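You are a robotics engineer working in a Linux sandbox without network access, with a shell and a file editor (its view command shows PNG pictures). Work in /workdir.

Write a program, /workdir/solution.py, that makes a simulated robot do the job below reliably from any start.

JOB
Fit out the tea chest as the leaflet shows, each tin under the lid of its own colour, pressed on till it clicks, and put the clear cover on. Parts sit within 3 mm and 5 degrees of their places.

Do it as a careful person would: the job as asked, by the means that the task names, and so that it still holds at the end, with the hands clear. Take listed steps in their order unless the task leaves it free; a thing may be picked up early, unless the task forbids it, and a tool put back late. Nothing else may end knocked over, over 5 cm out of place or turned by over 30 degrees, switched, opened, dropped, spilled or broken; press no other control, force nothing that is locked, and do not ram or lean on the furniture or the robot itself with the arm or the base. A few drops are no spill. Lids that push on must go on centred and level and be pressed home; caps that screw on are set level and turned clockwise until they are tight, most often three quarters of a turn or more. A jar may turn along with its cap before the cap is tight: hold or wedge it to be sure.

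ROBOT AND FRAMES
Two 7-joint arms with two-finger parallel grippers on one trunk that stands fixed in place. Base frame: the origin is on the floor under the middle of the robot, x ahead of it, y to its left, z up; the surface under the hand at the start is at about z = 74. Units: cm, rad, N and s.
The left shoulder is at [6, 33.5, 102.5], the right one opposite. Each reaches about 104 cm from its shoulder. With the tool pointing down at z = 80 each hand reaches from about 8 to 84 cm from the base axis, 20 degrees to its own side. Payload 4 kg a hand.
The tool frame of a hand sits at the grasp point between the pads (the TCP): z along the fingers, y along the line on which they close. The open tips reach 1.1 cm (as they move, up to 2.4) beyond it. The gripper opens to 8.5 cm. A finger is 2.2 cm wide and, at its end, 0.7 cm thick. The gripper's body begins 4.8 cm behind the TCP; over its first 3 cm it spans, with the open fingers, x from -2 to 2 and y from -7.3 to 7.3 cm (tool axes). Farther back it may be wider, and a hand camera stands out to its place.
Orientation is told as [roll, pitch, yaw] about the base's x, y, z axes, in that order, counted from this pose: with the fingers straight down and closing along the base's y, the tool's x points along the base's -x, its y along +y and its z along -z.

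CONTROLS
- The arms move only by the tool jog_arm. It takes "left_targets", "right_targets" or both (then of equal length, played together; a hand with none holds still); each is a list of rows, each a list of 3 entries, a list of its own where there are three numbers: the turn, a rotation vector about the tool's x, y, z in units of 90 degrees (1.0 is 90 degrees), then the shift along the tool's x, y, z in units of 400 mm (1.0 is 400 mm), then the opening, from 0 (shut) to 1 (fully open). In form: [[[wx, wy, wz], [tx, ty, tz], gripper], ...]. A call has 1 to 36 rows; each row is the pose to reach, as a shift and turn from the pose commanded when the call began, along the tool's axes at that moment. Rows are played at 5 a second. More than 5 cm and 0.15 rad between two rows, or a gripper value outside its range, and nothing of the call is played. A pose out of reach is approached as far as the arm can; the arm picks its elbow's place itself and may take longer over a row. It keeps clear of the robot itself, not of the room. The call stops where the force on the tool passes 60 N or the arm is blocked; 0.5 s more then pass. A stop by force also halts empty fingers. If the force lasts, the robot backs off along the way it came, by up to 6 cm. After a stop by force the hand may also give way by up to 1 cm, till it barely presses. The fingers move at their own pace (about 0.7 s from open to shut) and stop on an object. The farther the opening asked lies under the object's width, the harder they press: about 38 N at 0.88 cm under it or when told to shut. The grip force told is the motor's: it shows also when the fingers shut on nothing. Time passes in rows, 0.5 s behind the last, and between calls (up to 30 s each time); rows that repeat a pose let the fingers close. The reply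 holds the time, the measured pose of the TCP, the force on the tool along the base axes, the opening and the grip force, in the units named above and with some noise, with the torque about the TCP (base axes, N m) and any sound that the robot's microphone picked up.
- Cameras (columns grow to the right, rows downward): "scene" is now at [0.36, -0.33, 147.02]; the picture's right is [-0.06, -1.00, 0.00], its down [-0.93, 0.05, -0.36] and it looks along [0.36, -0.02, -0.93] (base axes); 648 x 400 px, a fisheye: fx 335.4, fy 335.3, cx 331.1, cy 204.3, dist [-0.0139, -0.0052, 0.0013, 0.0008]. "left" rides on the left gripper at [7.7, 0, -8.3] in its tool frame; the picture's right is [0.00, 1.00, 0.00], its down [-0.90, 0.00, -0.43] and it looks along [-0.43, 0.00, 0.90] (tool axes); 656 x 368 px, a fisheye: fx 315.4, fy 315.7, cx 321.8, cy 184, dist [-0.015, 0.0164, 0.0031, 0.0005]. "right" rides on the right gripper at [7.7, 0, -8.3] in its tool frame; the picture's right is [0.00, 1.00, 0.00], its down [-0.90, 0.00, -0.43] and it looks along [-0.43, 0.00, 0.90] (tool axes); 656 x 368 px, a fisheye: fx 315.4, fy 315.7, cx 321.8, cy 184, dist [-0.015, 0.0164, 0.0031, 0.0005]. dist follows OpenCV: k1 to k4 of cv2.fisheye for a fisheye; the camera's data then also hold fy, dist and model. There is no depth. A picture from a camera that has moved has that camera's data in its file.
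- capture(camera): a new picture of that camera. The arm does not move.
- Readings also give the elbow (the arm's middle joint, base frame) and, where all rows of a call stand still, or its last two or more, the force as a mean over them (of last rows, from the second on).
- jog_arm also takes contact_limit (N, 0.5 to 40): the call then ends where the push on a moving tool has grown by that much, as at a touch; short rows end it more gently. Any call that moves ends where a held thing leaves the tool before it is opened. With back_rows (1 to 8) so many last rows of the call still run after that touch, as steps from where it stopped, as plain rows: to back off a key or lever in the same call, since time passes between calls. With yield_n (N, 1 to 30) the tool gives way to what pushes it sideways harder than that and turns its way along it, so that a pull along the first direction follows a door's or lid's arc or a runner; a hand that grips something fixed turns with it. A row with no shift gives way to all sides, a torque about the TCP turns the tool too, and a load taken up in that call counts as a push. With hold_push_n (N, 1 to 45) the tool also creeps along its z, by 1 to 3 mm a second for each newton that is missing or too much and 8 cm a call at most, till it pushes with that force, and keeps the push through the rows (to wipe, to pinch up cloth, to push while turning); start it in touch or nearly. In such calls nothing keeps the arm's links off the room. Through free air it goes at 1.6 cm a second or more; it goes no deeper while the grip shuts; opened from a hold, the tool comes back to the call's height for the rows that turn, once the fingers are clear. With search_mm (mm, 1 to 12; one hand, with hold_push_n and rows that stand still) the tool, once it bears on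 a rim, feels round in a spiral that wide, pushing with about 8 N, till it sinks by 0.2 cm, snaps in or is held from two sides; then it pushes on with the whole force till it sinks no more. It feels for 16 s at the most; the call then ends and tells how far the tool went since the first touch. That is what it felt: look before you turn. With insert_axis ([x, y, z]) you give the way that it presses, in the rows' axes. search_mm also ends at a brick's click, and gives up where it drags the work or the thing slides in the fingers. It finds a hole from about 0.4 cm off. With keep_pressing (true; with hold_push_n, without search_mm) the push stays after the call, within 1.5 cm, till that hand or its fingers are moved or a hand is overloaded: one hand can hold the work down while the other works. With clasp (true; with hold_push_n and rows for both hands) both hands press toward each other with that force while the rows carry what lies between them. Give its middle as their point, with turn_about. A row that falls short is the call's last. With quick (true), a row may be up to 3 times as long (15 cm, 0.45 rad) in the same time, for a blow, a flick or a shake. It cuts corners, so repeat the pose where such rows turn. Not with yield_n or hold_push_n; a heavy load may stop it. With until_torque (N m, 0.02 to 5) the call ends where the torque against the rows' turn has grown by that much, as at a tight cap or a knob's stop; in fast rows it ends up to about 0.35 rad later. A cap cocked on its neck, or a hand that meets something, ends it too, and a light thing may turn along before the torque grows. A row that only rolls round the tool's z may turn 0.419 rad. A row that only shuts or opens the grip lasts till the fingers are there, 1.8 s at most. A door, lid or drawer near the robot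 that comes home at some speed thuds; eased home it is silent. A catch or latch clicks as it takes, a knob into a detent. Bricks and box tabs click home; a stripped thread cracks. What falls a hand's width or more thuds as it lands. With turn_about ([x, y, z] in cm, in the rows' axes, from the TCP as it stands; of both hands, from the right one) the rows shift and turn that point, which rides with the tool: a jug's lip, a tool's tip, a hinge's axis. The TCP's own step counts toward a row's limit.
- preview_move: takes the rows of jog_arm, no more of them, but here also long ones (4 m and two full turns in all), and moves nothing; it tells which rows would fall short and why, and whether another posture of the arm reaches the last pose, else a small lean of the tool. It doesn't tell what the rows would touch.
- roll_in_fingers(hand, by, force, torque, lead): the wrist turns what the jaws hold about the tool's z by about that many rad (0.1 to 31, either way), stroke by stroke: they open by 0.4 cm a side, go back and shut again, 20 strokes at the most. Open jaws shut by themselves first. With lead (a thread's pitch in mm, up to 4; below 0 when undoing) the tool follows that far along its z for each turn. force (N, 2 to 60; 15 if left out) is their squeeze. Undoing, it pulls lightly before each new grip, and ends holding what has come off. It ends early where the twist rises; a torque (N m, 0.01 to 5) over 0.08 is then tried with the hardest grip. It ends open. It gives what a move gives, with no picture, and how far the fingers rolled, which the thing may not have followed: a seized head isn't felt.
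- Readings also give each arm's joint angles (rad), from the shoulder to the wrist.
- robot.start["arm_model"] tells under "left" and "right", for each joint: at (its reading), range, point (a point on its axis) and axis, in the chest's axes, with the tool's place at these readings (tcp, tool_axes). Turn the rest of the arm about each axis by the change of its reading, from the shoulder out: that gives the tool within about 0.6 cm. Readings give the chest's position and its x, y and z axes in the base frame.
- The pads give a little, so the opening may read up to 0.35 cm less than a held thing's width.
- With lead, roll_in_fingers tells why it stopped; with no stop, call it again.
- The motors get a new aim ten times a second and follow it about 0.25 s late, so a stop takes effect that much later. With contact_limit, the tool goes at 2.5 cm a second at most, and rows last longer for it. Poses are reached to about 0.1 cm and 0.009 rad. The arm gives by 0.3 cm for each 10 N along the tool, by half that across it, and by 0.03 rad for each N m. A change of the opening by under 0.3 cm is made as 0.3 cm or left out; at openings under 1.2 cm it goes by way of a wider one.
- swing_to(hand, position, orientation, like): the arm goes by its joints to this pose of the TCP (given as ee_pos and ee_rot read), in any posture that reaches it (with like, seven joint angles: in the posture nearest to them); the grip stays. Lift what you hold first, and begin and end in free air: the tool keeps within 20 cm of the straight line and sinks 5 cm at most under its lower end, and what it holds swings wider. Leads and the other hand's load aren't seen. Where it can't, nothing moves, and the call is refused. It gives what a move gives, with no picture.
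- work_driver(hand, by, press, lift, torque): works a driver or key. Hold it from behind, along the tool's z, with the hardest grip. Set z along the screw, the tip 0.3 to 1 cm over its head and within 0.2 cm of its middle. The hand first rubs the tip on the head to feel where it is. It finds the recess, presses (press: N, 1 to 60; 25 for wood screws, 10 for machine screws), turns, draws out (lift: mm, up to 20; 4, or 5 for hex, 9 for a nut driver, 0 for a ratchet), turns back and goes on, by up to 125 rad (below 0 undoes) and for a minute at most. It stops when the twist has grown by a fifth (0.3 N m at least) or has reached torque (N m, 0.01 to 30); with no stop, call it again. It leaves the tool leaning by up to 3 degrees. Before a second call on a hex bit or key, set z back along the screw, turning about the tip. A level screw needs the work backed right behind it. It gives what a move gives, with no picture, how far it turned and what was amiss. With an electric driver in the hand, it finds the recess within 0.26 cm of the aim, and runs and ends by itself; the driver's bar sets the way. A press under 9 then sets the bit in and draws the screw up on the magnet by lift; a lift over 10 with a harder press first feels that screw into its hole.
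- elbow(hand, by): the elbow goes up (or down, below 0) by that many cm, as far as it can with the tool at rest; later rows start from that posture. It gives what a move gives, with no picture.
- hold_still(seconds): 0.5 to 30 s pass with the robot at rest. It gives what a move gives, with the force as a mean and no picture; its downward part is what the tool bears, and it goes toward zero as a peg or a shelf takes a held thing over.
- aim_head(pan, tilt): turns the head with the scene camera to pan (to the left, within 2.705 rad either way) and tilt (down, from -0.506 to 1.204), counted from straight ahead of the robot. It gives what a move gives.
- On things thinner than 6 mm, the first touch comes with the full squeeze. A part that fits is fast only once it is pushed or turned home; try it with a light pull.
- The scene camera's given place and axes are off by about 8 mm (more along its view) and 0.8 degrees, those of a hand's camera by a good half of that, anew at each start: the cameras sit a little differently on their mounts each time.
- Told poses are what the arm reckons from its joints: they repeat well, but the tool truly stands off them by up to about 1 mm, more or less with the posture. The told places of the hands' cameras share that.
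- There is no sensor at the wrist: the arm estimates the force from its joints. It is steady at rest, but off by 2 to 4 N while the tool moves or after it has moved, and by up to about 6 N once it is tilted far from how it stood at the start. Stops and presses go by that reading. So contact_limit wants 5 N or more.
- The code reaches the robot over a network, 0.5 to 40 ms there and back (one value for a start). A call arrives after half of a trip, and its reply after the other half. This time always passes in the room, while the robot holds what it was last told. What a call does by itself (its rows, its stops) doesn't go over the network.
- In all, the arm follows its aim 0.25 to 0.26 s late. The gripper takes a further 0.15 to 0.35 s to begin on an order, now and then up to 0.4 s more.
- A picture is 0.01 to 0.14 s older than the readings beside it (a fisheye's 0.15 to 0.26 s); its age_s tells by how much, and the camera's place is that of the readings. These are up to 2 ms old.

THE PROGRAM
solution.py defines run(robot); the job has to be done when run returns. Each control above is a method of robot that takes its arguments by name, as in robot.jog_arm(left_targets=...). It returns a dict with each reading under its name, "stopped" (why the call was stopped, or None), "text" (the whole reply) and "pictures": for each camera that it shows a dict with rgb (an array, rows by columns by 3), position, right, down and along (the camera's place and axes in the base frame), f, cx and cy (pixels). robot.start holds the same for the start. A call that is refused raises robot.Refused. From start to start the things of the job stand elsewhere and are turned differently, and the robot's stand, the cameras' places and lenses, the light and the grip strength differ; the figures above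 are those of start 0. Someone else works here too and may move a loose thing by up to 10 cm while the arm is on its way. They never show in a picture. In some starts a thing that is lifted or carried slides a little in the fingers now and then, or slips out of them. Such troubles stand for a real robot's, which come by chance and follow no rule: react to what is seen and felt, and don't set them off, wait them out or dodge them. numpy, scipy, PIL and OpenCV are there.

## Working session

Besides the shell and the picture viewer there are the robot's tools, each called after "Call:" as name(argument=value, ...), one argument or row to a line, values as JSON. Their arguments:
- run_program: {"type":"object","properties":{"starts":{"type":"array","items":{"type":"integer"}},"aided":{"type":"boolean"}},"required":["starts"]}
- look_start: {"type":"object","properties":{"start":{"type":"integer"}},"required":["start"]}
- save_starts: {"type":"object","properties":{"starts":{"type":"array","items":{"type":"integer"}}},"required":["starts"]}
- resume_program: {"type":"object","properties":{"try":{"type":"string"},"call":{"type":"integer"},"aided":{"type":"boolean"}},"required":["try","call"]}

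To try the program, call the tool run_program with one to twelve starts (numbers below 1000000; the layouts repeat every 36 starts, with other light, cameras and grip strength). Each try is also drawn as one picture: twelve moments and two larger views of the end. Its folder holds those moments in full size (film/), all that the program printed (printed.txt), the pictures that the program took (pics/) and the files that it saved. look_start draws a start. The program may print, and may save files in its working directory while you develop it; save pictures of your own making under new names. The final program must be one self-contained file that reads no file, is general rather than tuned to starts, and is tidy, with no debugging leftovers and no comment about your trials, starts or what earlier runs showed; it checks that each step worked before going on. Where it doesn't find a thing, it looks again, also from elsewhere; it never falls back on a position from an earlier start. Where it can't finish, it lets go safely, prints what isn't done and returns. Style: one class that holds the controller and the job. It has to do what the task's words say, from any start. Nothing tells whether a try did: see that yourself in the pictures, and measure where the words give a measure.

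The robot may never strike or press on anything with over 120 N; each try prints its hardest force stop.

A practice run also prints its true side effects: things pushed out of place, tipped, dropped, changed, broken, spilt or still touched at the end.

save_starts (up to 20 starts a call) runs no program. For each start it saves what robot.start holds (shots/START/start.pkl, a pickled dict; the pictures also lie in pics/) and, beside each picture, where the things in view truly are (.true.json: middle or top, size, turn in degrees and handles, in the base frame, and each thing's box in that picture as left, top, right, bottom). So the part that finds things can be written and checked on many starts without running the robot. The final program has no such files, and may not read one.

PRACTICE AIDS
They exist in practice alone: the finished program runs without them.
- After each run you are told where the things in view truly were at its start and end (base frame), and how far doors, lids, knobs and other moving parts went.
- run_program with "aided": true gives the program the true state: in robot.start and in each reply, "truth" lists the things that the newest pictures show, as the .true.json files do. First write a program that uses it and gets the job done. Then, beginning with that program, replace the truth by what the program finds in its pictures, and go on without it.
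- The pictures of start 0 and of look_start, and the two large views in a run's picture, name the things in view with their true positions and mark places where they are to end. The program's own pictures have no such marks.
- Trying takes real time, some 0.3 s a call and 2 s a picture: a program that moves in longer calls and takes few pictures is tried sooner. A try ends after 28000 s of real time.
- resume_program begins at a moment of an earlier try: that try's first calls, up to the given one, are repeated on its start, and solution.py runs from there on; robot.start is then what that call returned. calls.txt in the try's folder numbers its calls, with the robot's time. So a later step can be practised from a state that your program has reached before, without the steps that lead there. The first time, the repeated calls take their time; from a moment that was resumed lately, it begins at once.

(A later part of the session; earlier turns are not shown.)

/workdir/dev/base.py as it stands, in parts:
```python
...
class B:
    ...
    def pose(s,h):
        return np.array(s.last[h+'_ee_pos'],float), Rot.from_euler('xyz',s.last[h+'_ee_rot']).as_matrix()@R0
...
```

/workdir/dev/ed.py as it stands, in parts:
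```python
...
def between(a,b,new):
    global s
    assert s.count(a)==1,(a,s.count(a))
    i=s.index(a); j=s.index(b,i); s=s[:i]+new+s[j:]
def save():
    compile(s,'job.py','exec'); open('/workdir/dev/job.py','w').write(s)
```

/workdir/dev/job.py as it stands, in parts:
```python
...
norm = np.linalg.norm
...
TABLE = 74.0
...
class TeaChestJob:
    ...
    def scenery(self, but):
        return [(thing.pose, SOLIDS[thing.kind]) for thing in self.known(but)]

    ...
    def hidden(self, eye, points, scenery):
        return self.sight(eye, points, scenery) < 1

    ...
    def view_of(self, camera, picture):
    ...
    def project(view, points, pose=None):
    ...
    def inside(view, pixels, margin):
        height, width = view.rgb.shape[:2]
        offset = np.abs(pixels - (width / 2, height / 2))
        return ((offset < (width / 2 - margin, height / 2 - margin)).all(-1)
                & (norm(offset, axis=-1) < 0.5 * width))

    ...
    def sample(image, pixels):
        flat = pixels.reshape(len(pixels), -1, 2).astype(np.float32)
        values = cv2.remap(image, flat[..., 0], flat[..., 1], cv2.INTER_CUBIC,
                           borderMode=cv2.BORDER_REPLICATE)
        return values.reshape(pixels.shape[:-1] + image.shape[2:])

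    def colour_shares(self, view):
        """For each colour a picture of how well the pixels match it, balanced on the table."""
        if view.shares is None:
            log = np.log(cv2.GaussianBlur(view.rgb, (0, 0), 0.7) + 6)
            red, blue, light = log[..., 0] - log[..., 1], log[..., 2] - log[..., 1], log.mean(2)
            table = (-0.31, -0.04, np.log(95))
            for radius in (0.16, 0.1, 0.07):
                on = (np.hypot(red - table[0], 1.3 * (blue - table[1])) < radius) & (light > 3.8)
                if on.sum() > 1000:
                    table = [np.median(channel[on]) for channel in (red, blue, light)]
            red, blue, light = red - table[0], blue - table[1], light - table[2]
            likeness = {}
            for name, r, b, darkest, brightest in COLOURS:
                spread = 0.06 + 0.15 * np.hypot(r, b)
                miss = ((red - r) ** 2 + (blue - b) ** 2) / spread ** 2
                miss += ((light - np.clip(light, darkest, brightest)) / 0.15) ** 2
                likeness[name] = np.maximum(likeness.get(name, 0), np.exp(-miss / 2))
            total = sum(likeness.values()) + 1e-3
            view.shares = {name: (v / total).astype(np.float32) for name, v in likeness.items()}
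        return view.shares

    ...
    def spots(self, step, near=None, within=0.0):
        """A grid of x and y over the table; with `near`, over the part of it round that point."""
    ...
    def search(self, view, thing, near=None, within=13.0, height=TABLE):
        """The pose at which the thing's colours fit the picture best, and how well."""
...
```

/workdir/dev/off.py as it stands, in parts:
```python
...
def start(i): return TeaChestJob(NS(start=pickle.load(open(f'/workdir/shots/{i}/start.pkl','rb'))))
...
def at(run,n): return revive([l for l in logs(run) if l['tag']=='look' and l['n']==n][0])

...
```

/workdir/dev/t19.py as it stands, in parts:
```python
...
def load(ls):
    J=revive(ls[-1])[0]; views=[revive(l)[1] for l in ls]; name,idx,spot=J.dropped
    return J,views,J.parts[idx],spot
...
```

```bash
cd /workdir; grep -v "search .* tin\|search .* lid" runs/030_start73/log.txt | cut -c1-190 | head -50; cat dev/show.py; dev/sum.sh 030_start72 030_start74 030_start75 030_start76 030_start77 | cut -c1-200
```

```text
  [1] t5 park>travel 21  L [41.13 48.01 97.99] [0.005, -0.002, 2.867] F[1.8, -4.3, 0.3] w8.53 g0.0
  [2] t6 park>travel 5  L [41.02 50.98 97.03] [-0.005, 0.002, 3.14] F[1.2, -3.2, -0.4] w8.53 g0.1
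  [3] t11 park>travel 21  R [ 41.23 -47.98  97.73] [0.0, -0.005, -2.875] F[1.1, 0.0, 0.2] w8.53 g0.0
  [4] t13 park>travel 5  R [ 41.03 -50.94  97.02] [-0.004, 0.002, -3.136] F[0.8, -0.6, 1.0] w8.53 g0.0
  [5] t14 overview>head_views aim_head {'pan': 0, 'tilt': 1.0} R [ 41.03 -50.94  97.03] [-0.004, 0.002, -3.136] F[0.8, -0.6, 1.0] w8.53 g0.0
  [6] t15 overview>head_views hold_still {'seconds': 0.5} R [ 41.03 -50.94  97.02] [-0.004, 0.002, -3.136] F[0.8, -0.6, 1.0] w8.53 g0.0
  [7] look scene (head_views)
    search leaflet 0.86 (84.13 1.50 74.00 | -91.6 0.0 0.0)
    search chest 0.75 (44.45 -6.95 74.00 | -163.6 -0.0 0.0) err[-0.95  0.05  0.  ] 0.4deg
    search rack 0.83 (75.33 26.89 74.00 | -92.6 -0.0 0.0)
    search scoop 0.81 (71.25 -5.43 74.00 | -155.7 -0.0 0.0) err[-0.45  0.17  0.  ] 0.3deg
    search cover 0.91 (82.93 -38.71 74.00 | -111.2 -0.0 0.0) err[-0.37  0.99  0.  ] -1.2deg
  [8] t22 survey>travel 20  R [ 40.87 -14.05  89.8 ] [-0.005, -0.004, -0.365] F[1.0, -2.3, 0.5] w8.53 g0.1
  [9] t23 survey>travel 4  R [ 40.91 -12.3   89.49] [0.002, 0.002, -0.236] F[0.6, -2.6, 0.9] w8.53 g0.0
  [10] look right (survey)
  [11] t26 survey>travel 15  R [50.83 -6.04 89.53] [0.005, 0.002, -1.782] F[-0.6, -0.9, -0.2] w8.53 g0.1
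  [12] look right (survey)
  [13] t30 survey>travel 15  R [47.78 -1.5  89.5 ] [-0.004, -0.002, 2.948] F[0.6, -2.0, 0.6] w8.53 g0.0
  [14] look right (survey)
  [15] t34 survey>travel 15  R [38.17 -8.1  89.61] [0.0, 0.002, 1.405] F[1.9, -0.7, 0.3] w8.53 g0.1
  [16] look right (survey)
    search chest 0.13 (48.43 -15.57 74.00 | 157.9 -0.0 0.0) err[ 3.03 -8.57  0.  ] -38.1deg
    fit chest 0.08 (48.52 -15.66 74.00 | 160.3 -0.0 0.0) err[ 3.12 -8.66  0.  ] -35.7deg
    fit chest 0.07 (48.55 -15.61 74.00 | 160.5 -0.0 0.0) err[ 3.15 -8.61  0.  ] -35.5deg
    fit chest 0.09 (48.01 -16.00 74.00 | 161.1 -0.0 0.0) err[ 2.61 -9.    0.  ] -34.9deg shift (-0.48 -0.64 -0.11 | 1.4 0.9 -1.6)
    fit chest 0.05 (48.02 -16.00 74.00 | 161.1 -0.0 0.0) err[ 2.62 -9.    0.  ] -34.9deg shift (0.02 -0.09 -0.01 | 0.0 -0.0 -0.2)
  [17] t39 park>travel 16  R [ 40.84 -51.01  97.04] [0.0, 0.0, 3.138] F[0.3, 0.5, 1.1] w8.53 g0.1
  [18] t40 overview>head_views aim_head {'pan': 0, 'tilt': 1.0} R [ 40.85 -51.01  97.05] [0.0, 0.0, 3.138] F[0.3, 0.5, 1.1] w8.53 g0.1
  [19] t41 overview>head_views hold_still {'seconds': 0.5} R [ 40.85 -51.01  97.04] [0.0, 0.0, 3.138] F[0.4, 0.5, 1.1] w8.53 g0.1
  [20] look scene (head_views)
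    search chest 0.75 (44.60 -6.95 74.00 | -163.9 -0.0 0.0) err[-0.8   0.05  0.  ] 0.1deg
  [21] t46 survey>travel 20  R [ 41.06 -14.04  89.84] [-0.004, 0.002, -0.37] F[0.9, -1.9, 1.3] w8.53 g0.1
  [22] t47 survey>travel 4  R [ 41.06 -12.33  89.46] [0.002, 0.0, -0.237] F[0.6, -0.9, 1.4] w8.53 g0.1
  [23] look right (survey)
  [24] t51 survey>travel 15  R [50.91 -6.06 89.54] [0.004, -0.004, -1.784] F[0.8, -1.4, 1.8] w8.53 g0.1
  [25] look right (survey)
  [26] t54 survey>travel 15  R [47.9  -1.52 89.51] [-0.002, -0.002, 2.951] F[2.3, -2.4, 0.0] w8.53 g0.0
  [27] look right (survey)
  [28] t58 survey>travel 15  R [38.31 -8.09 89.54] [0.0, -0.005, 1.4] F[0.9, -1.3, 1.6] w8.53 g0.1
  [29] look right (survey)
    search chest 0.14 (52.55 -16.85 74.00 | -35.2 -0.0 0.0) err[ 7.15 -9.85  0.  ] -51.2deg
    fit chest 0.04 (53.18 -17.15 74.00 | -37.7 -0.0 0.0) err[  7.78 -10.15   0.  ] -53.7deg
    fit chest 0.02 (53.21 -17.19 74.00 | -38.0 -0.0 0.0) err[  7.81 -10.19   0.  ] -54.0deg
    fit chest 0.07 (53.79 -17.30 74.00 | -37.7 -0.0 0.0) err[  8.39 -10.3    0.  ] -53.7deg shift (0.07 0.68 -0.56 | -0.6 1.3 2.6)
    fit chest 0.05 (53.68 -17.29 74.00 | -37.7 -0.0 0.0) err[  8.28 -10.29   0.  ] -53.7deg shift (-0.14 -0.06 -0.07 | 0.2 0.3 0.0)
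  [30] t63 park>travel 16  R [ 40.87 -50.95  97.17] [0.004, 0.0, 3.142] F[1.4, -0.3, 0.7] w8.53 g0.0
  [31] t64 overview>head_views aim_head {'pan': 0, 'tilt': 1.0} R [ 40.87 -50.94  97.17] [0.004, 0.0, 3.142] F[1.4, -0.3, 0.7] w8.53 g0.1
  [32] t65 overview>head_views hold_still {'seconds': 0.5} R [ 40.87 -50.94  97.17] [0.004, 0.0, 3.142] F[1.4, -0.2, 0.7] w8.53 g0.1
  [33] look scene (head_views)
    search chest 0.75 (44.60 -6.95 74.00 | 16.1 -0.0 0.0) err[-0.8   0.05  0.  ] 0.1deg
# show.py run:call ... -> /tmp/a.png (2 columns)
from off import *
ims=[]
for a in sys.argv[1:]:
    run,n=a.split(':'); l=[l for l in logs(run) if l['tag']=='look' and l['n']==int(n)][0]
    im=cv2.imread(l['file']); im=(255*(im/255.)**0.75).astype(np.uint8); im=cv2.copyMakeBorder(im,0,400-im.shape[0],0,656-im.shape[1],0) if im.shape[0]<400 else cv2.copyMakeBorder(im,0,0,0,656-im.shape[1],0)
    cv2.putText(im,a,(5,15),0,0.5,(0,255,255)); ims.append(im)
if len(ims)%2: ims.append(0*ims[0])
cv2.imwrite('/tmp/a.png',np.vstack([np.hstack(ims[i:i+2]) for i in range(0,len(ims),2)]))
#### 030_start72
   LOST red tin call 100 at (56.09 50.10 92.40 | 13.3 -0.1 180.0)
   FOUND red tin call 108 tilt 90 (54.86 54.32 76.58 | -31.1 90.0 -180.0) err[-0.07 -0.04 -0.02] truetilt 90
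   FETCH left cost 0.8 w5.05 o7.4 g0.0 z[ 0.43 -0.26 -0.87]
   Traceback SWING call 119
   FOUND red tin call 128 tilt 0 (33.79 -0.06 74.00 | 16.3 0.0 -0.0) err[ 0.09 -0.06  0.  ]
   LOST green tin call 153 at (44.71 8.80 92.41 | -36.9 -0.3 -180.0)
   FOUND green tin call 169 tilt 0 (32.26 13.04 74.00 | -132.5 0.0 -0.0) err[-0.04  0.04  0.  ]
   MISSED yellow tin call 192
   LOST yellow lid call 321 at (52.93 -4.41 89.83 | 56.4 -0.2 180.0)
   FOUND yellow lid call 337 tilt 165 (47.45 -18.73 75.95 | 159.2 14.8 180.0) err[-0.1   0.01 -0.08] truetilt 165
   FETCH right cost 9.7 w5.5 o7.9 g1.0 z[ 0.03  0.06 -1.  ] pass 4.3
   FOUND yellow lid call 363 tilt 0 (33.68 -0.19 74.00 | 171.6 0.0 -0.0) err[-0.02  0.01  0.05]
  red tin@92 L13 PD1 .13; green tin@145 L13 .08; yellow tin@185 L6 .09; red lid@258 L7 .24/.06; yellow lid@313 L17 PD1 .15; inspect@462 L4 .04/.08/.14/.05/.16/.10/.09; cover@470 L7 .01
#### 030_start74
   LOST short divider call 35 at (59.65 32.94 90.36 | 82.7 -0.3 -179.9)
   FOUND short divider call 43 tilt 4 (59.73 35.28 76.02 | -89.7 -0.9 -3.9) err[-0.06  0.01  0.21] 0.3deg
   LOST blue tin call 175 at (38.46 12.20 92.39 | -59.7 -0.3 -179.9)
   FOUND blue tin call 183 tilt 0 (35.67 11.95 74.00 | 141.2 0.0 0.0) err[-0.03 -0.05  0.  ]
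   LOST white tin call 224 at (66.88 2.47 92.35 | 35.8 -11.4 179.9)
   FOUND white tin call 242 tilt 108 (71.62 -4.58 77.75 | 52.8 71.7 180.0) err[-0.27 -0.24  0.34] truetilt 90
   FETCH right cost 5.5 w5.05 o7.4 g0.0 z[ 0.03  0.05 -1.  ] pass 0.8
   FOUND white tin call 267 tilt 0 (38.48 9.83 74.00 | -100.4 0.0 -0.0) err[-0.02 -0.07  0.  ]
   LOST red lid call 312 at (44.91 -21.26 88.56 | 16.0 -0.0 180.0)
   FOUND red lid call 320 tilt 0 (41.86 -28.52 74.00 | -9.9 0.0 0.0) err[ 0.06 -0.02  0.05]
   MISSED red lid call 327
   LOST green lid call 357 at (51.43 -28.18 88.73 | 8.3 -0.3 -180.0)
   FOUND green lid call 373 tilt 0 (48.22 -40.03 74.00 | 169.0 0.0 -0.0) err[ 0.02 -0.03  0.05]
   LOST white lid call 442 at (32.67 -19.72 88.38 | -73.1 0.1 -179.9)
   FOUND white lid call 451 tilt 0 (30.77 -22.39 74.00 | 147.8 0.0 -0.0)
  short@27 L9 .02; red tin@107 L6 .18/.07; blue tin@167 L12 .18/.04; white tin@215 L18 PD1 .14; red lid@303 L11 .07; green lid@349 L13 .05; white lid@433 L11 .23/.03; inspect@521 L4 .07/.05/.09/.11/.0
#### 030_start75
   LOST short divider call 67 at (66.80 22.87 90.27 | 66.1 0.1 -180.0)
   FOUND short divider call 83 tilt 49 (69.55 31.24 75.98 | -89.6 1.1 -48.6) err[-0.38 -0.17 -0.99] -1.6deg truetilt 46
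   SHOVE left cost 1.0 from [71.12 39.38 80.25] z[ 0.  0. -1.] by [ -0. -10.]
   FOUND short divider call 95 tilt 111 (69.47 28.67 77.05 | -89.0 -7.3 -111.1) err[-0.14  0.22 -0.95] 0.0deg truetilt 70
   SHOVE left cost 0.3 from [70.81 30.55 79.77] z[ 0.  0. -1.] by [ -2.98 -11.11]
   FOUND short divider call 108 tilt 109 (69.43 28.49 76.99 | -89.0 -6.7 -108.8) err[-0.26  0.06 -0.96] 0.0deg truetilt 70
   SHOVE left cost 0.4 from [70.77 30.36 79.7 ] z[ 0.  0. -1.] by [ -2.98 -11.11]
   FOUND short divider call 120 tilt 73 (72.66 28.24 75.92 | 90.8 7.1 -72.6) err[-0.27 -0.13 -0.98] -0.2deg truetilt 70
   SHOVE left cost 0.4 from [70.75 29.42 79.69] z[ 0.  0. -1.] by [ -2.98 -11.11]
   FOUND short divider call 140 tilt 91 (69.07 28.46 76.28 | -86.5 1.4 -91.5) err[-0.53  0.76 -1.56] 4.5deg truetilt 70
   FETCH left cost 17.4 w3.4 o5.8 g0.5 z[ 0.01 -0.48 -0.88] pass 1.8
   MISSED short divider call 145
   FOUND short divider call 153 tilt 98 (68.71 27.97 76.99 | -92.6 -8.5 -98.4) err[-0.11 -0.14 -0.35] -0.6deg truetilt 90
   SHOVE left cost 2.8 from [69.27 19.55 80.31] z[ 0.  0. -1.] by [-2.59  9.66]
   FOUND short divider call 165 tilt 89 (67.65 36.35 76.92 | 79.8 6.2 89.2) err[-0.17  0.05 -0.05] 2.8deg truetilt 88
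   FETCH left cost 9.4 w3.4 o4.6 g0.5 z[ 0.04  0.15 -0.99] pass 0.3
   FOUND short divider call 190 tilt 0 (40.64 -45.97 74.00 | -15.0 0.0 -0.0) err[-0.06 -0.07  0.  ] 0.0deg
   LOST long divider call 217 at (69.08 29.62 90.43 | -89.3 -0.1 -179.7)
   FOUND long divider call 233 tilt 4 (72.94 38.73 76.08 | -86.7 0.4 -3.7) err[-0.05  0.02  0.28] 0.3deg
   LOST blue tin call 321 at (55.63 12.63 92.30 | -50.0 -0.0 -179.9)
   FOUND blue tin call 337 tilt 0 (48.81 22.79 74.00 | 91.4 0.0 0.0) err[0.01 0.09 0.  ]
   LOST green lid call 414 at (51.56 -24.45 88.67 | 13.8 -0.1 -179.9)
   FOUND green lid call 422 tilt 0 (51.24 -26.18 74.00 | 56.6 0.0 0.0) err[-0.06  0.02  0.05]
   LOST blue lid call 482 at (54.09 0.15 89.05 | 39.8 -0.0 179.9)
   FOUND blue lid call 501 tilt 180 (54.13 -15.42 75.30 | -14.2 0.0 180.0)
   FETCH right cost 11.2 w5.5 o7.9 g1.8 z[-0.  0. -1.] pass 4.9
   FOUND blue lid call 527 tilt 0 (40.65 -3.53 74.00 | -129.8 0.0 -0.0)
   MISSED purple lid call 578
  short@59 L45 PD1 .07; long@206 L14 .03; green tin@265 L6 .19/.07; yellow tin@293 L5 .12; blue tin@313 L13 .13; green lid@406 L11 .26/.06; blue lid@474 L18 PD1 .13; purple lid@571 L8 .20/.04; inspect
#### 030_start76
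   LOST short divider call 51 at (68.32 9.44 90.43 | 45.1 0.0 179.9)
   FOUND short divider call 59 tilt 90 (69.39 18.16 74.25 | -91.8 0.0 90.0) err[-0.11  0.01  0.05] 0.2deg truetilt 90
   FETCH left cost 8.0 w3.4 o5.8 g2.7 z[ 0.  0. -1.] pass 0.7
   FOUND short divider call 83 tilt 0 (41.40 -20.50 74.00 | 75.2 -0.0 0.0) err[0.  0.1 0. ] 0.2deg
   LOST blue tin call 212 at (53.50 38.21 92.34 | -5.9 -0.0 179.8)
   FOUND blue tin call 220 tilt 90 (51.78 37.77 76.58 | 13.3 90.0 180.0) err[-0.05 -0.03 -0.02] truetilt 90
   FETCH right cost 1.1 w5.05 o7.4 g0.0 z[ 0.49  0.11 -0.87]
   FOUND blue tin call 239 tilt 0 (43.86 -18.11 74.00 | -56.2 0.0 0.0) err[-0.04 -0.01  0.  ]
   FOUND red lid call 333 tilt 0 (47.85 -45.57 74.00 | 72.1 0.0 0.0) err[-0.05 -0.07  0.05]
   LOST cover call 488 at (83.71 -40.68 93.45 | -17.8 -16.9 -179.8)
   FOUND cover call 496 tilt 0 (84.43 -40.99 74.00 | -18.8 0.0 0.0) err[-0.07 -0.09  0.  ] -0.8deg
  short@43 L13 PD1 .06; red tin@132 L6 .21/.07; green tin@160 L6 .20/.05; blue tin@204 L13 PD1 .06; white tin@255 L6 .21/.08; red lid@300 L18 .05; inspect@469 L4 .05/.01/.08/.15/.07/.09/.06; cover@477
#### 030_start77
   LOST short divider call 67 at (67.28 19.65 90.29 | 59.9 -0.1 179.7)
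   FOUND short divider call 75 tilt 89 (70.25 27.89 77.07 | 80.7 -0.7 -89.3) err[ 0.17  0.17 -0.01] -0.3deg truetilt 90
   FETCH left cost 7.3 w3.4 o5.8 g0.5 z[-0.05 -0.24 -0.97] pass 0.8
   FOUND short divider call 99 tilt 0 (31.21 26.58 74.00 | 75.0 -0.0 0.0) err[ 0.11 -0.12  0.  ] -0.0deg
   LOST long divider call 125 at (71.56 26.40 90.37 | -90.3 -0.0 179.8)
   FOUND long divider call 133 tilt 152 (77.48 32.49 77.13 | -98.3 0.2 -152.3) err[0.06 0.08 0.02] -0.3deg truetilt 150
   FETCH left cost 7.7 w0.5 o2.9 g0.9 z[ 0.46 -0.06 -0.89] pass 1.9
   Traceback SWING call 153
   FOUND long divider call 161 tilt 0 (31.23 26.60 74.00 | 44.7 -0.0 0.0) err[0.13 0.   0.  ] -0.3deg
   LOST red tin call 187 at (62.51 44.82 92.36 | -7.1 -0.2 180.0)
   FOUND red tin call 195 tilt 90 (61.57 51.15 76.58 | -153.6 90.0 0.0) err[ 0.04  0.1  -0.02] truetilt 90
   FETCH left cost 0.9 w5.05 o7.4 g0.0 z[ 0.35  0.42 -0.84]
   FOUND red tin call 213 tilt 0 (51.30 26.68 74.00 | -86.4 0.0 0.0) err[0.2  0.08 0.  ]
   LOST purple tin call 313 at (61.30 20.29 92.32 | -26.2 -0.0 180.0)
   FOUND purple tin call 321 tilt 0 (65.05 19.20 74.00 | 15.8 0.0 0.0) err[0.05 0.   0.  ]
   LOST red lid call 346 at (48.22 -33.50 88.76 | 0.5 -0.2 180.0)
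   FOUND red lid call 362 tilt 0 (45.71 -43.63 74.00 | -106.8 0.0 0.0) err[ 0.01 -0.03  0.05]
   LOST green lid call 402 at (58.23 -16.75 88.90 | 26.7 0.2 -179.9)
   FOUND green lid call 418 tilt 0 (60.13 -28.66 74.00 | -143.7 0.0 0.0) err[0.03 0.04 0.05]
   LOST yellow lid call 459 at (52.94 0.72 89.18 | -37.2 -0.0 -179.9)
   FOUND yellow lid call 467 tilt 0 (44.37 2.08 74.00 | 144.1 0.0 -0.0) err[0.07 0.08 0.05]
   LOST white lid call 532 at (72.32 -19.43 88.32 | -6.1 0.1 179.9)
   FOUND white lid call 540 tilt 0 (74.68 -22.03 74.00 | 172.0 0.0 0.0)
   LOST purple lid call 568 at (51.84 -12.64 88.86 | 43.6 -0.3 180.0)
   FOUND purple lid call 576 tilt 0 (51.92 -19.43 74.00 | -160.2 0.0 0.0)
   LOST scoop call 620 at (62.69 -4.31 90.14 | 35.3 6.2 -175.5)
   FOUND scoop call 628 tilt 87 (68.85 -3.06 75.04 | 106.3 -5.0 -87.1) err[-0.21  0.13 -0.  ] -89.7deg truetilt 90
   FETCH right cost 11.4 w1.6 o2.8 g2.7 z[-0.14  0.31 -0.94] pass 2.3
   FOUND scoop call 654 tilt 0 (36.09 1.63 74.00 | -45.5 -0.0 -0.0) err[ 0.19 -0.07  0.  ] -0.5deg
   LOST cover call 687 at (68.25 -23.10 94.20 | 31.8 -4.3 179.8)
   FOUND cover call 695 tilt 0 (71.55 -28.03 74.00 | 21.3 0.0 -0.0) err[ 0.05 -0.03  0.  ] 0.3deg
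  short@59 L13 PD1 .06; long@116 L13 PD1 .04; red tin@178 L13 PD1 .10; white tin@277 L6 .18/.10; purple tin@305 L9 .14; red lid@337 L15 .18/.06; green lid@394 L15 .20/.13; yellow lid@450 L10 .10; blue
```

```bash
cd /workdir; cat > dev/t41.py <<'P'
import sys; sys.path.insert(0,'/workdir/dev')
from off import *
# t41 run:call ... : picture and table/wood shares
ims=[]
for a in sys.argv[1:]:
    run,n=a.split(':'); J,v=at(run,int(n)); s=J.colour_shares(v)
    m=(255*np.dstack([s['pale']+s['white'],s['table'],s['wood']])).clip(0,255).astype(np.uint8)
    log=np.log(cv2.GaussianBlur(v.rgb,(0,0),0.7)+6); red,blue=log[...,0]-log[...,1],log[...,2]-log[...,1]
    g=(red<0)&(log.mean(2)>3.8); print(a,'greenish median',np.median(red[g]).round(2),np.median(blue[g]).round(2),np.median(log.mean(2)[g]).round(2),g.mean().round(2))
    ims.append(np.hstack([v.rgb[:368,:648,::-1].astype(np.uint8),m[:368,:648]]))
cv2.imwrite('/tmp/a.png',np.vstack(ims))
P
python3 dev/t41.py 030_start73:10 030_start73:14 030_start73:16
```

```text
030_start73:10 greenish median -0.08 -0.19 4.57 0.54
030_start73:14 greenish median -0.08 -0.19 4.64 0.48
030_start73:16 greenish median -0.08 -0.19 4.55 0.36
```

View /tmp/a.png

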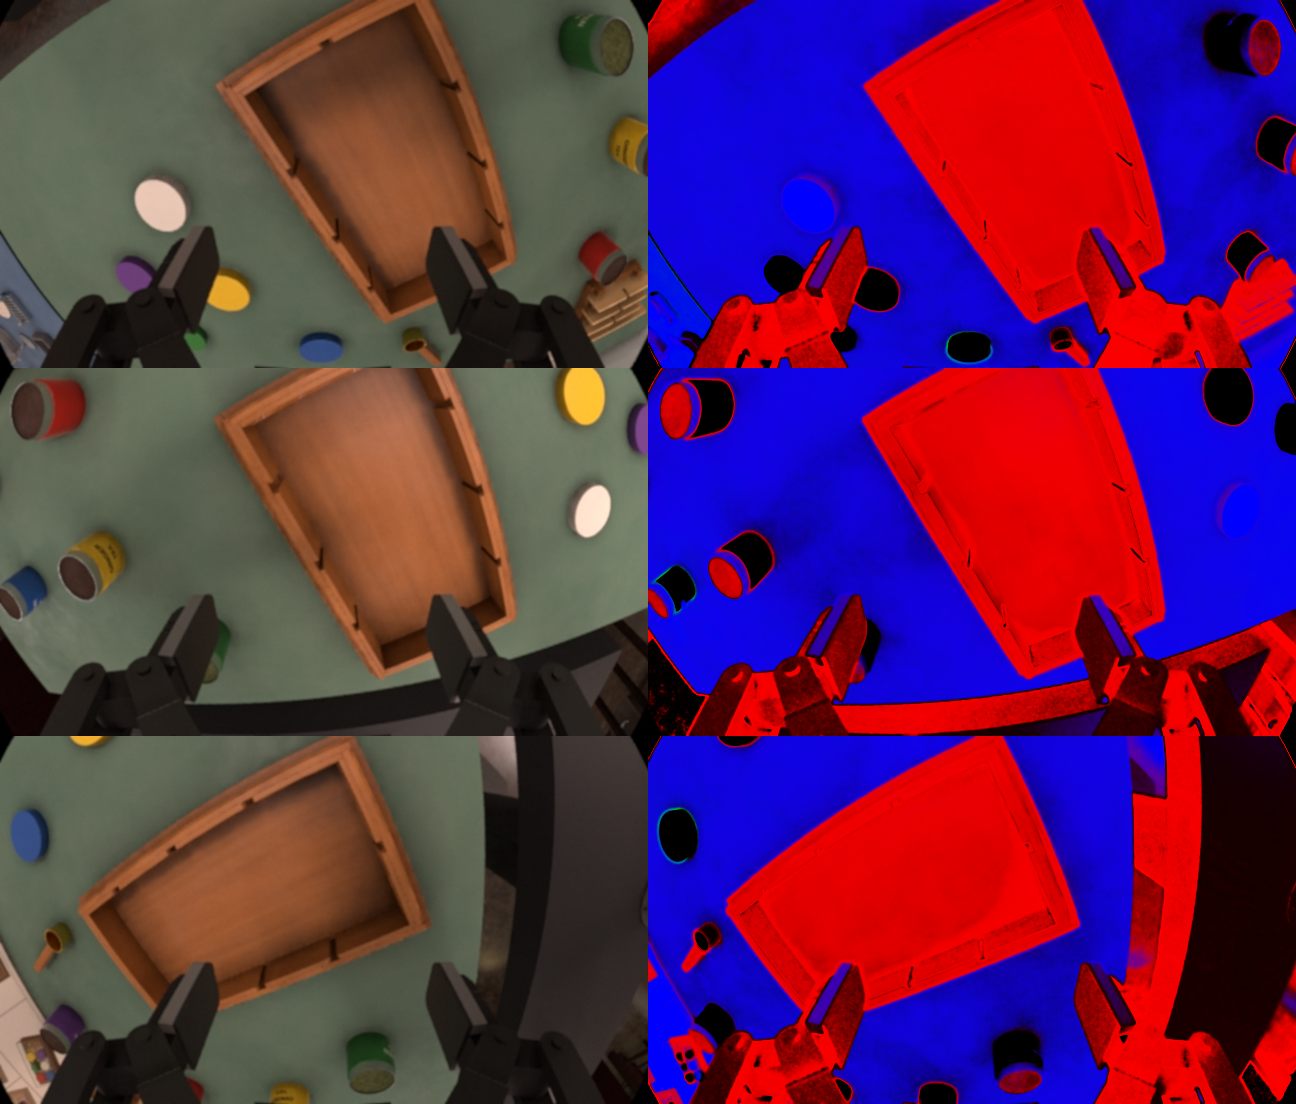

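```bash
cd /workdir; cat > /tmp/e6.py <<'E'
import sys; sys.path.insert(0,'/workdir/dev'); import ed; from ed import *
between('''            table = (-0.31, -0.04, np.log(95))''','''            red, blue, light = red - table[0]''','''            spots = np.insert(self.spots(2.0), 2, TABLE, axis=1)
            pixels = self.project(view, spots)
            bare = self.inside(view, pixels, 4)
            bare &= ~self.hidden(view.pose[:3, 3], spots, view.fingers + self.scenery(None))
            table = np.median(self.sample(tones, pixels[bare]) if bare.any() else tones.reshape(-1, 3), 0)
            for radius in (0.1, 0.07):
                on = (np.hypot(red - table[0], 1.3 * (blue - table[1])) < radius) & (light > table[2] - 0.7)
                table = np.median(tones[on], 0) if on.any() else table
''')
rep('''            spots = np.insert(self.spots(2.0), 2, TABLE, axis=1)
            pixels = self.project(view, spots)
''','''            tones, spots = np.dstack([red, blue, light]), np.insert(self.spots(2.0), 2, TABLE, axis=1)
            pixels = self.project(view, spots)
''')
rep('''            red, blue, light = red - table[0], blue - table[1], light - table[2]
''','''            red, blue, light = (tones - table).transpose(2, 0, 1)
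''')
save()
E
cp dev/job.py dev/job_v9.py; python3 /tmp/e6.py; sed -n '/def colour_shares/,/return view.shares/p' dev/job.py; ls shots | tr '\n' ' '
```

```text
    def colour_shares(self, view):
        """For each colour a picture of how well the pixels match it, balanced on the table."""
        if view.shares is None:
            log = np.log(cv2.GaussianBlur(view.rgb, (0, 0), 0.7) + 6)
            red, blue, light = log[..., 0] - log[..., 1], log[..., 2] - log[..., 1], log.mean(2)
            tones, spots = np.dstack([red, blue, light]), np.insert(self.spots(2.0), 2, TABLE, axis=1)
            pixels = self.project(view, spots)
            bare = self.inside(view, pixels, 4)
            bare &= ~self.hidden(view.pose[:3, 3], spots, view.fingers + self.scenery(None))
            table = np.median(self.sample(tones, pixels[bare]) if bare.any() else tones.reshape(-1, 3), 0)
            for radius in (0.1, 0.07):
                on = (np.hypot(red - table[0], 1.3 * (blue - table[1])) < radius) & (light > table[2] - 0.7)
                table = np.median(tones[on], 0) if on.any() else table
            red, blue, light = (tones - table).transpose(2, 0, 1)
            likeness = {}
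            for name, r, b, darkest, brightest in COLOURS:
                spread = 0.06 + 0.15 * np.hypot(r, b)
                miss = ((red - r) ** 2 + (blue - b) ** 2) / spread ** 2
                miss += ((light - np.clip(light, darkest, brightest)) / 0.15) ** 2
                likeness[name] = np.maximum(likeness.get(name, 0), np.exp(-miss / 2))
            total = sum(likeness.values()) + 1e-3
            view.shares = {name: (v / total).astype(np.float32) for name, v in likeness.items()}
        return view.shares
0 1 10 11 2 3 4 5 6 7 8 9 
```

Call:
save_starts(
  starts=[108,109,110,111,112,113,114,115,116,117,118,119,120,121,122,123,124,125,126,127],
)

```text
shots/108: start.pkl, pics/000_scene.true.json, pics/000_right.true.json, pics/000_left.true.json
shots/109: start.pkl, pics/000_scene.true.json, pics/000_right.true.json, pics/000_left.true.json
shots/110: start.pkl, pics/000_scene.true.json, pics/000_right.true.json, pics/000_left.true.json
shots/111: start.pkl, pics/000_scene.true.json, pics/000_right.true.json, pics/000_left.true.json
shots/112: start.pkl, pics/000_scene.true.json, pics/000_right.true.json, pics/000_left.true.json
shots/113: start.pkl, pics/000_scene.true.json, pics/000_right.true.json, pics/000_left.true.json
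shots/114: start.pkl, pics/000_scene.true.json, pics/000_right.true.json, pics/000_left.true.json
shots/115: start.pkl, pics/000_scene.true.json, pics/000_right.true.json, pics/000_left.true.json
shots/116: start.pkl, pics/000_scene.true.json, pics/000_right.true.json, pics/000_left.true.json
shots/117: start.pkl, pics/000_scene.true.json, pics/000_right.true.json, pics/000_left.true.json
shots/118: start.pkl, pics/000_scene.true.json, pics/000_right.true.json, pics/000_left.true.json
shots/119: start.pkl, pics/000_scene.true.json, pics/000_right.true.json, pics/000_left.true.json
shots/120: start.pkl, pics/000_scene.true.json, pics/000_right.true.json, pics/000_left.true.json
shots/121: start.pkl, pics/000_scene.true.json, pics/000_right.true.json, pics/000_left.true.json
shots/122: start.pkl, pics/000_scene.true.json, pics/000_right.true.json, pics/000_left.true.json
shots/123: start.pkl, pics/000_scene.true.json, pics/000_right.true.json, pics/000_left.true.json
shots/124: start.pkl, pics/000_scene.true.json, pics/000_right.true.json, pics/000_left.true.json
shots/125: start.pkl, pics/000_scene.true.json, pics/000_right.true.json, pics/000_left.true.json
shots/126: start.pkl, pics/000_scene.true.json, pics/000_right.true.json, pics/000_left.true.json
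shots/127: start.pkl, pics/000_scene.true.json, pics/000_right.true.json, pics/000_left.true.json
```

Call:
save_starts(
  starts=[144,145,146,147,148,149,150,151,152,153,154,155,156,157,158,159,160,161,162,163],
)

```text
shots/144: start.pkl, pics/000_scene.true.json, pics/000_right.true.json, pics/000_left.true.json
shots/145: start.pkl, pics/000_scene.true.json, pics/000_right.true.json, pics/000_left.true.json
shots/146: start.pkl, pics/000_scene.true.json, pics/000_right.true.json, pics/000_left.true.json
shots/147: start.pkl, pics/000_scene.true.json, pics/000_right.true.json, pics/000_left.true.json
shots/148: start.pkl, pics/000_scene.true.json, pics/000_right.true.json, pics/000_left.true.json
shots/149: start.pkl, pics/000_scene.true.json, pics/000_right.true.json, pics/000_left.true.json
shots/150: start.pkl, pics/000_scene.true.json, pics/000_right.true.json, pics/000_left.true.json
shots/151: start.pkl, pics/000_scene.true.json, pics/000_right.true.json, pics/000_left.true.json
shots/152: start.pkl, pics/000_scene.true.json, pics/000_right.true.json, pics/000_left.true.json
shots/153: start.pkl, pics/000_scene.true.json, pics/000_right.true.json, pics/000_left.true.json
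shots/154: start.pkl, pics/000_scene.true.json, pics/000_right.true.json, pics/000_left.true.json
shots/155: start.pkl, pics/000_scene.true.json, pics/000_right.true.json, pics/000_left.true.json
shots/156: start.pkl, pics/000_scene.true.json, pics/000_right.true.json, pics/000_left.true.json
shots/157: start.pkl, pics/000_scene.true.json, pics/000_right.true.json, pics/000_left.true.json
shots/158: start.pkl, pics/000_scene.true.json, pics/000_right.true.json, pics/000_left.true.json
shots/159: start.pkl, pics/000_scene.true.json, pics/000_right.true.json, pics/000_left.true.json
shots/160: start.pkl, pics/000_scene.true.json, pics/000_right.true.json, pics/000_left.true.json
shots/161: start.pkl, pics/000_scene.true.json, pics/000_right.true.json, pics/000_left.true.json
shots/162: start.pkl, pics/000_scene.true.json, pics/000_right.true.json, pics/000_left.true.json
shots/163: start.pkl, pics/000_scene.true.json, pics/000_right.true.json, pics/000_left.true.json
```

Call:
save_starts(
  starts=[184,185,186,187,188,189,190,191,192,193,194,195,196,197,198,199,200,201,202,203],
)

```text
shots/184: start.pkl, pics/000_scene.true.json, pics/000_right.true.json, pics/000_left.true.json
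shots/185: start.pkl, pics/000_scene.true.json, pics/000_right.true.json, pics/000_left.true.json
shots/186: start.pkl, pics/000_scene.true.json, pics/000_right.true.json, pics/000_left.true.json
shots/187: start.pkl, pics/000_scene.true.json, pics/000_right.true.json, pics/000_left.true.json
shots/188: start.pkl, pics/000_scene.true.json, pics/000_right.true.json, pics/000_left.true.json
shots/189: start.pkl, pics/000_scene.true.json, pics/000_right.true.json, pics/000_left.true.json
shots/190: start.pkl, pics/000_scene.true.json, pics/000_right.true.json, pics/000_left.true.json
shots/191: start.pkl, pics/000_scene.true.json, pics/000_right.true.json, pics/000_left.true.json
shots/192: start.pkl, pics/000_scene.true.json, pics/000_right.true.json, pics/000_left.true.json
shots/193: start.pkl, pics/000_scene.true.json, pics/000_right.true.json, pics/000_left.true.json
shots/194: start.pkl, pics/000_scene.true.json, pics/000_right.true.json, pics/000_left.true.json
shots/195: start.pkl, pics/000_scene.true.json, pics/000_right.true.json, pics/000_left.true.json
shots/196: start.pkl, pics/000_scene.true.json, pics/000_right.true.json, pics/000_left.true.json
shots/197: start.pkl, pics/000_scene.true.json, pics/000_right.true.json, pics/000_left.true.json
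shots/198: start.pkl, pics/000_scene.true.json, pics/000_right.true.json, pics/000_left.true.json
shots/199: start.pkl, pics/000_scene.true.json, pics/000_right.true.json, pics/000_left.true.json
shots/200: start.pkl, pics/000_scene.true.json, pics/000_right.true.json, pics/000_left.true.json
shots/201: start.pkl, pics/000_scene.true.json, pics/000_right.true.json, pics/000_left.true.json
shots/202: start.pkl, pics/000_scene.true.json, pics/000_right.true.json, pics/000_left.true.json
shots/203: start.pkl, pics/000_scene.true.json, pics/000_right.true.json, pics/000_left.true.json
```

```bash
cd /workdir; cat > dev/t42.py <<'P'
import sys; sys.path.insert(0,'/workdir/dev')
from off import *
NAME={"tea chest":"chest","tea scoop":"scoop","clear chest cover":"cover"}
ids=sorted(int(d) for d in os.listdir('/workdir/shots'))[int(sys.argv[1])::2]
casts=[];low={}
for i in ids:
    J=start(i)
    for cam in ('scene','left','right'):
        v=J.view_of(cam,J.robot.start['pictures'][cam]); sh=J.colour_shares(v)
        log=np.log(cv2.GaussianBlur(v.rgb,(0,0),0.7)+6); on=sh['table']>0.8
        c=[np.median((log[...,0]-log[...,1])[on]),np.median((log[...,2]-log[...,1])[on]),np.median(log.mean(2)[on]),on.mean()]
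        casts.append((*np.round(c,2),i,cam))
        T=json.load(open(f'/workdir/shots/{i}/pics/000_{cam}.true.json')); T=T if isinstance(T,list) else T['things']
        for t in T:
            n=t['name']; th=getattr(J,NAME[n]) if n in NAME else J.tins[n.split()[0]] if n.endswith('tea tin') else J.lids[n.split()[0]] if n.endswith('tin lid') else None
            if th is None: continue
            c3=np.array(t['centre']); px=J.project(v,c3[None])
            if cam!='scene' and (th.kind=='chest' or not J.inside(v,px,45)[0] or J.hidden(v.pose[:3,3],c3+np.array([(0,0,0),(3,0,0),(-3,0,0),(0,3,0),(0,-3,0)]),v.fingers).any()): continue
            if cam=='scene' and th.kind!='tin' and th.kind!='lid': continue
            p,s=J.search(v,th,c3); d=norm(p[:2,3]-c3[:2]); low.setdefault((cam=='scene',th.name),[]).append(s)
            if cam!='scene' and (s<0.6 or d>3): print(i,cam,th.name,round(s,2),round(d,1),'cast',np.round(c,2),flush=True)
pickle.dump(casts,open(f'/tmp/casts{sys.argv[1]}.pkl','wb'))
for k in sorted(low): print(k,len(low[k]),np.percentile(low[k],(0,10,50)).round(2))
P
(timeout 570 python3 dev/t42.py 0 > /tmp/o0 2>&1 &) ; timeout 570 python3 dev/t42.py 1; sleep 8; cat /tmp/o0; python3 - <<'P'
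import pickle,numpy as np
c=pickle.load(open('/tmp/casts0.pkl','rb'))+pickle.load(open('/tmp/casts1.pkl','rb'))
for k,n in enumerate(('red','blue','light','share')):
    s=sorted(c,key=lambda x:x[k]); print(n,[(round(float(x[k]),2),x[4],x[5]) for x in s[:3]+[s[len(s)//2]]+s[-3:]])
P
```

```text
109 left yellow tin 0.58 0.4 cast [-0.29 -0.09  4.72  0.5 ]
117 left purple tin 0.51 1.0 cast [-0.26 -0.06  4.56  0.54]
155 left white tin 0.89 15.1 cast [-0.33  0.01  4.57  0.49]
187 left green tin 0.36 0.2 cast [-0.32 -0.01  4.8   0.51]
(False, 'blue tin') 28 [0.94 0.96 0.97]
(False, 'cover') 9 [0.91 0.93 0.95]
(False, 'green lid') 37 [0.9  0.98 0.99]
(False, 'green tin') 45 [0.36 0.92 0.97]
(False, 'purple tin') 32 [0.51 0.84 0.97]
(False, 'red lid') 42 [0.93 0.94 0.97]
(False, 'red tin') 48 [0.77 0.85 0.95]
(False, 'scoop') 31 [0.72 0.86 0.93]
(False, 'white tin') 56 [0.82 0.85 0.9 ]
(False, 'yellow lid') 48 [0.92 0.97 0.98]
(False, 'yellow tin') 20 [0.58 0.67 0.81]
(True, 'blue tin') 36 [0.03 0.81 0.95]
(True, 'green lid') 36 [0.84 0.98 0.99]
(True, 'green tin') 36 [0.41 0.96 0.97]
(True, 'purple tin') 36 [0.66 0.94 0.96]
(True, 'red lid') 36 [0.9  0.91 0.92]
(True, 'red tin') 36 [0.83 0.91 0.93]
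(True, 'white tin') 36 [0.87 0.88 0.91]
(True, 'yellow lid') 36 [0.85 0.96 0.97]
(True, 'yellow tin') 36 [0.1  0.63 0.83]
2 left scoop 0.65 4.9 cast [-0.3  -0.01  4.57  0.52]
116 right scoop 0.41 6.4 cast [-0.29 -0.05  4.65  0.51]
162 left white tin 0.91 13.9 cast [-0.33 -0.    4.49  0.51]
192 left red tin 0.43 0.6 cast [-0.28 -0.04  4.51  0.47]
(False, 'blue tin') 38 [0.6  0.95 0.97]
(False, 'cover') 8 [0.89 0.91 0.96]
(False, 'green lid') 35 [0.98 0.98 0.99]
(False, 'green tin') 36 [0.92 0.95 0.97]
(False, 'purple tin') 40 [0.89 0.96 0.97]
(False, 'red lid') 36 [0.91 0.96 0.98]
(False, 'red tin') 34 [0.43 0.72 0.93]
(False, 'scoop') 27 [0.41 0.83 0.92]
(False, 'white tin') 37 [0.78 0.84 0.89]
(False, 'yellow lid') 51 [0.9  0.97 0.98]
(False, 'yellow tin') 28 [0.7  0.74 0.81]
(True, 'blue tin') 36 [0.94 0.95 0.97]
(True, 'green lid') 36 [0.97 0.98 0.99]
(True, 'green tin') 36 [0.73 0.95 0.97]
(True, 'purple tin') 36 [0.91 0.92 0.96]
(True, 'red lid') 36 [0.89 0.9  0.92]
(True, 'red tin') 36 [0.73 0.89 0.93]
(True, 'white tin') 36 [0.84 0.86 0.9 ]
(True, 'yellow lid') 36 [0.96 0.97 0.98]
(True, 'yellow tin') 36 [0.15 0.71 0.8 ]
red [(-0.39, 122, 'right'), (-0.39, 144, 'scene'), (-0.39, 189, 'left'), (-0.3, 148, 'scene'), (-0.19, 123, 'left'), (-0.17, 159, 'scene'), (-0.14, 158, 'right')]
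blue [(-0.16, 126, 'left'), (-0.14, 158, 'right'), (-0.12, 184, 'scene'), (-0.04, 8, 'right'), (0.03, 121, 'left'), (0.04, 162, 'scene'), (0.04, 9, 'scene')]
light [(4.28, 202, 'right'), (4.3, 8, 'scene'), (4.32, 202, 'scene'), (4.56, 127, 'scene'), (4.82, 197, 'right'), (4.85, 6, 'left'), (4.85, 187, 'scene')]
share [(0.13, 189, 'scene'), (0.16, 151, 'scene'), (0.18, 144, 'scene'), (0.5, 111, 'left'), (0.58, 199, 'right'), (0.59, 148, 'right'), (0.6, 4, 'right')]
```

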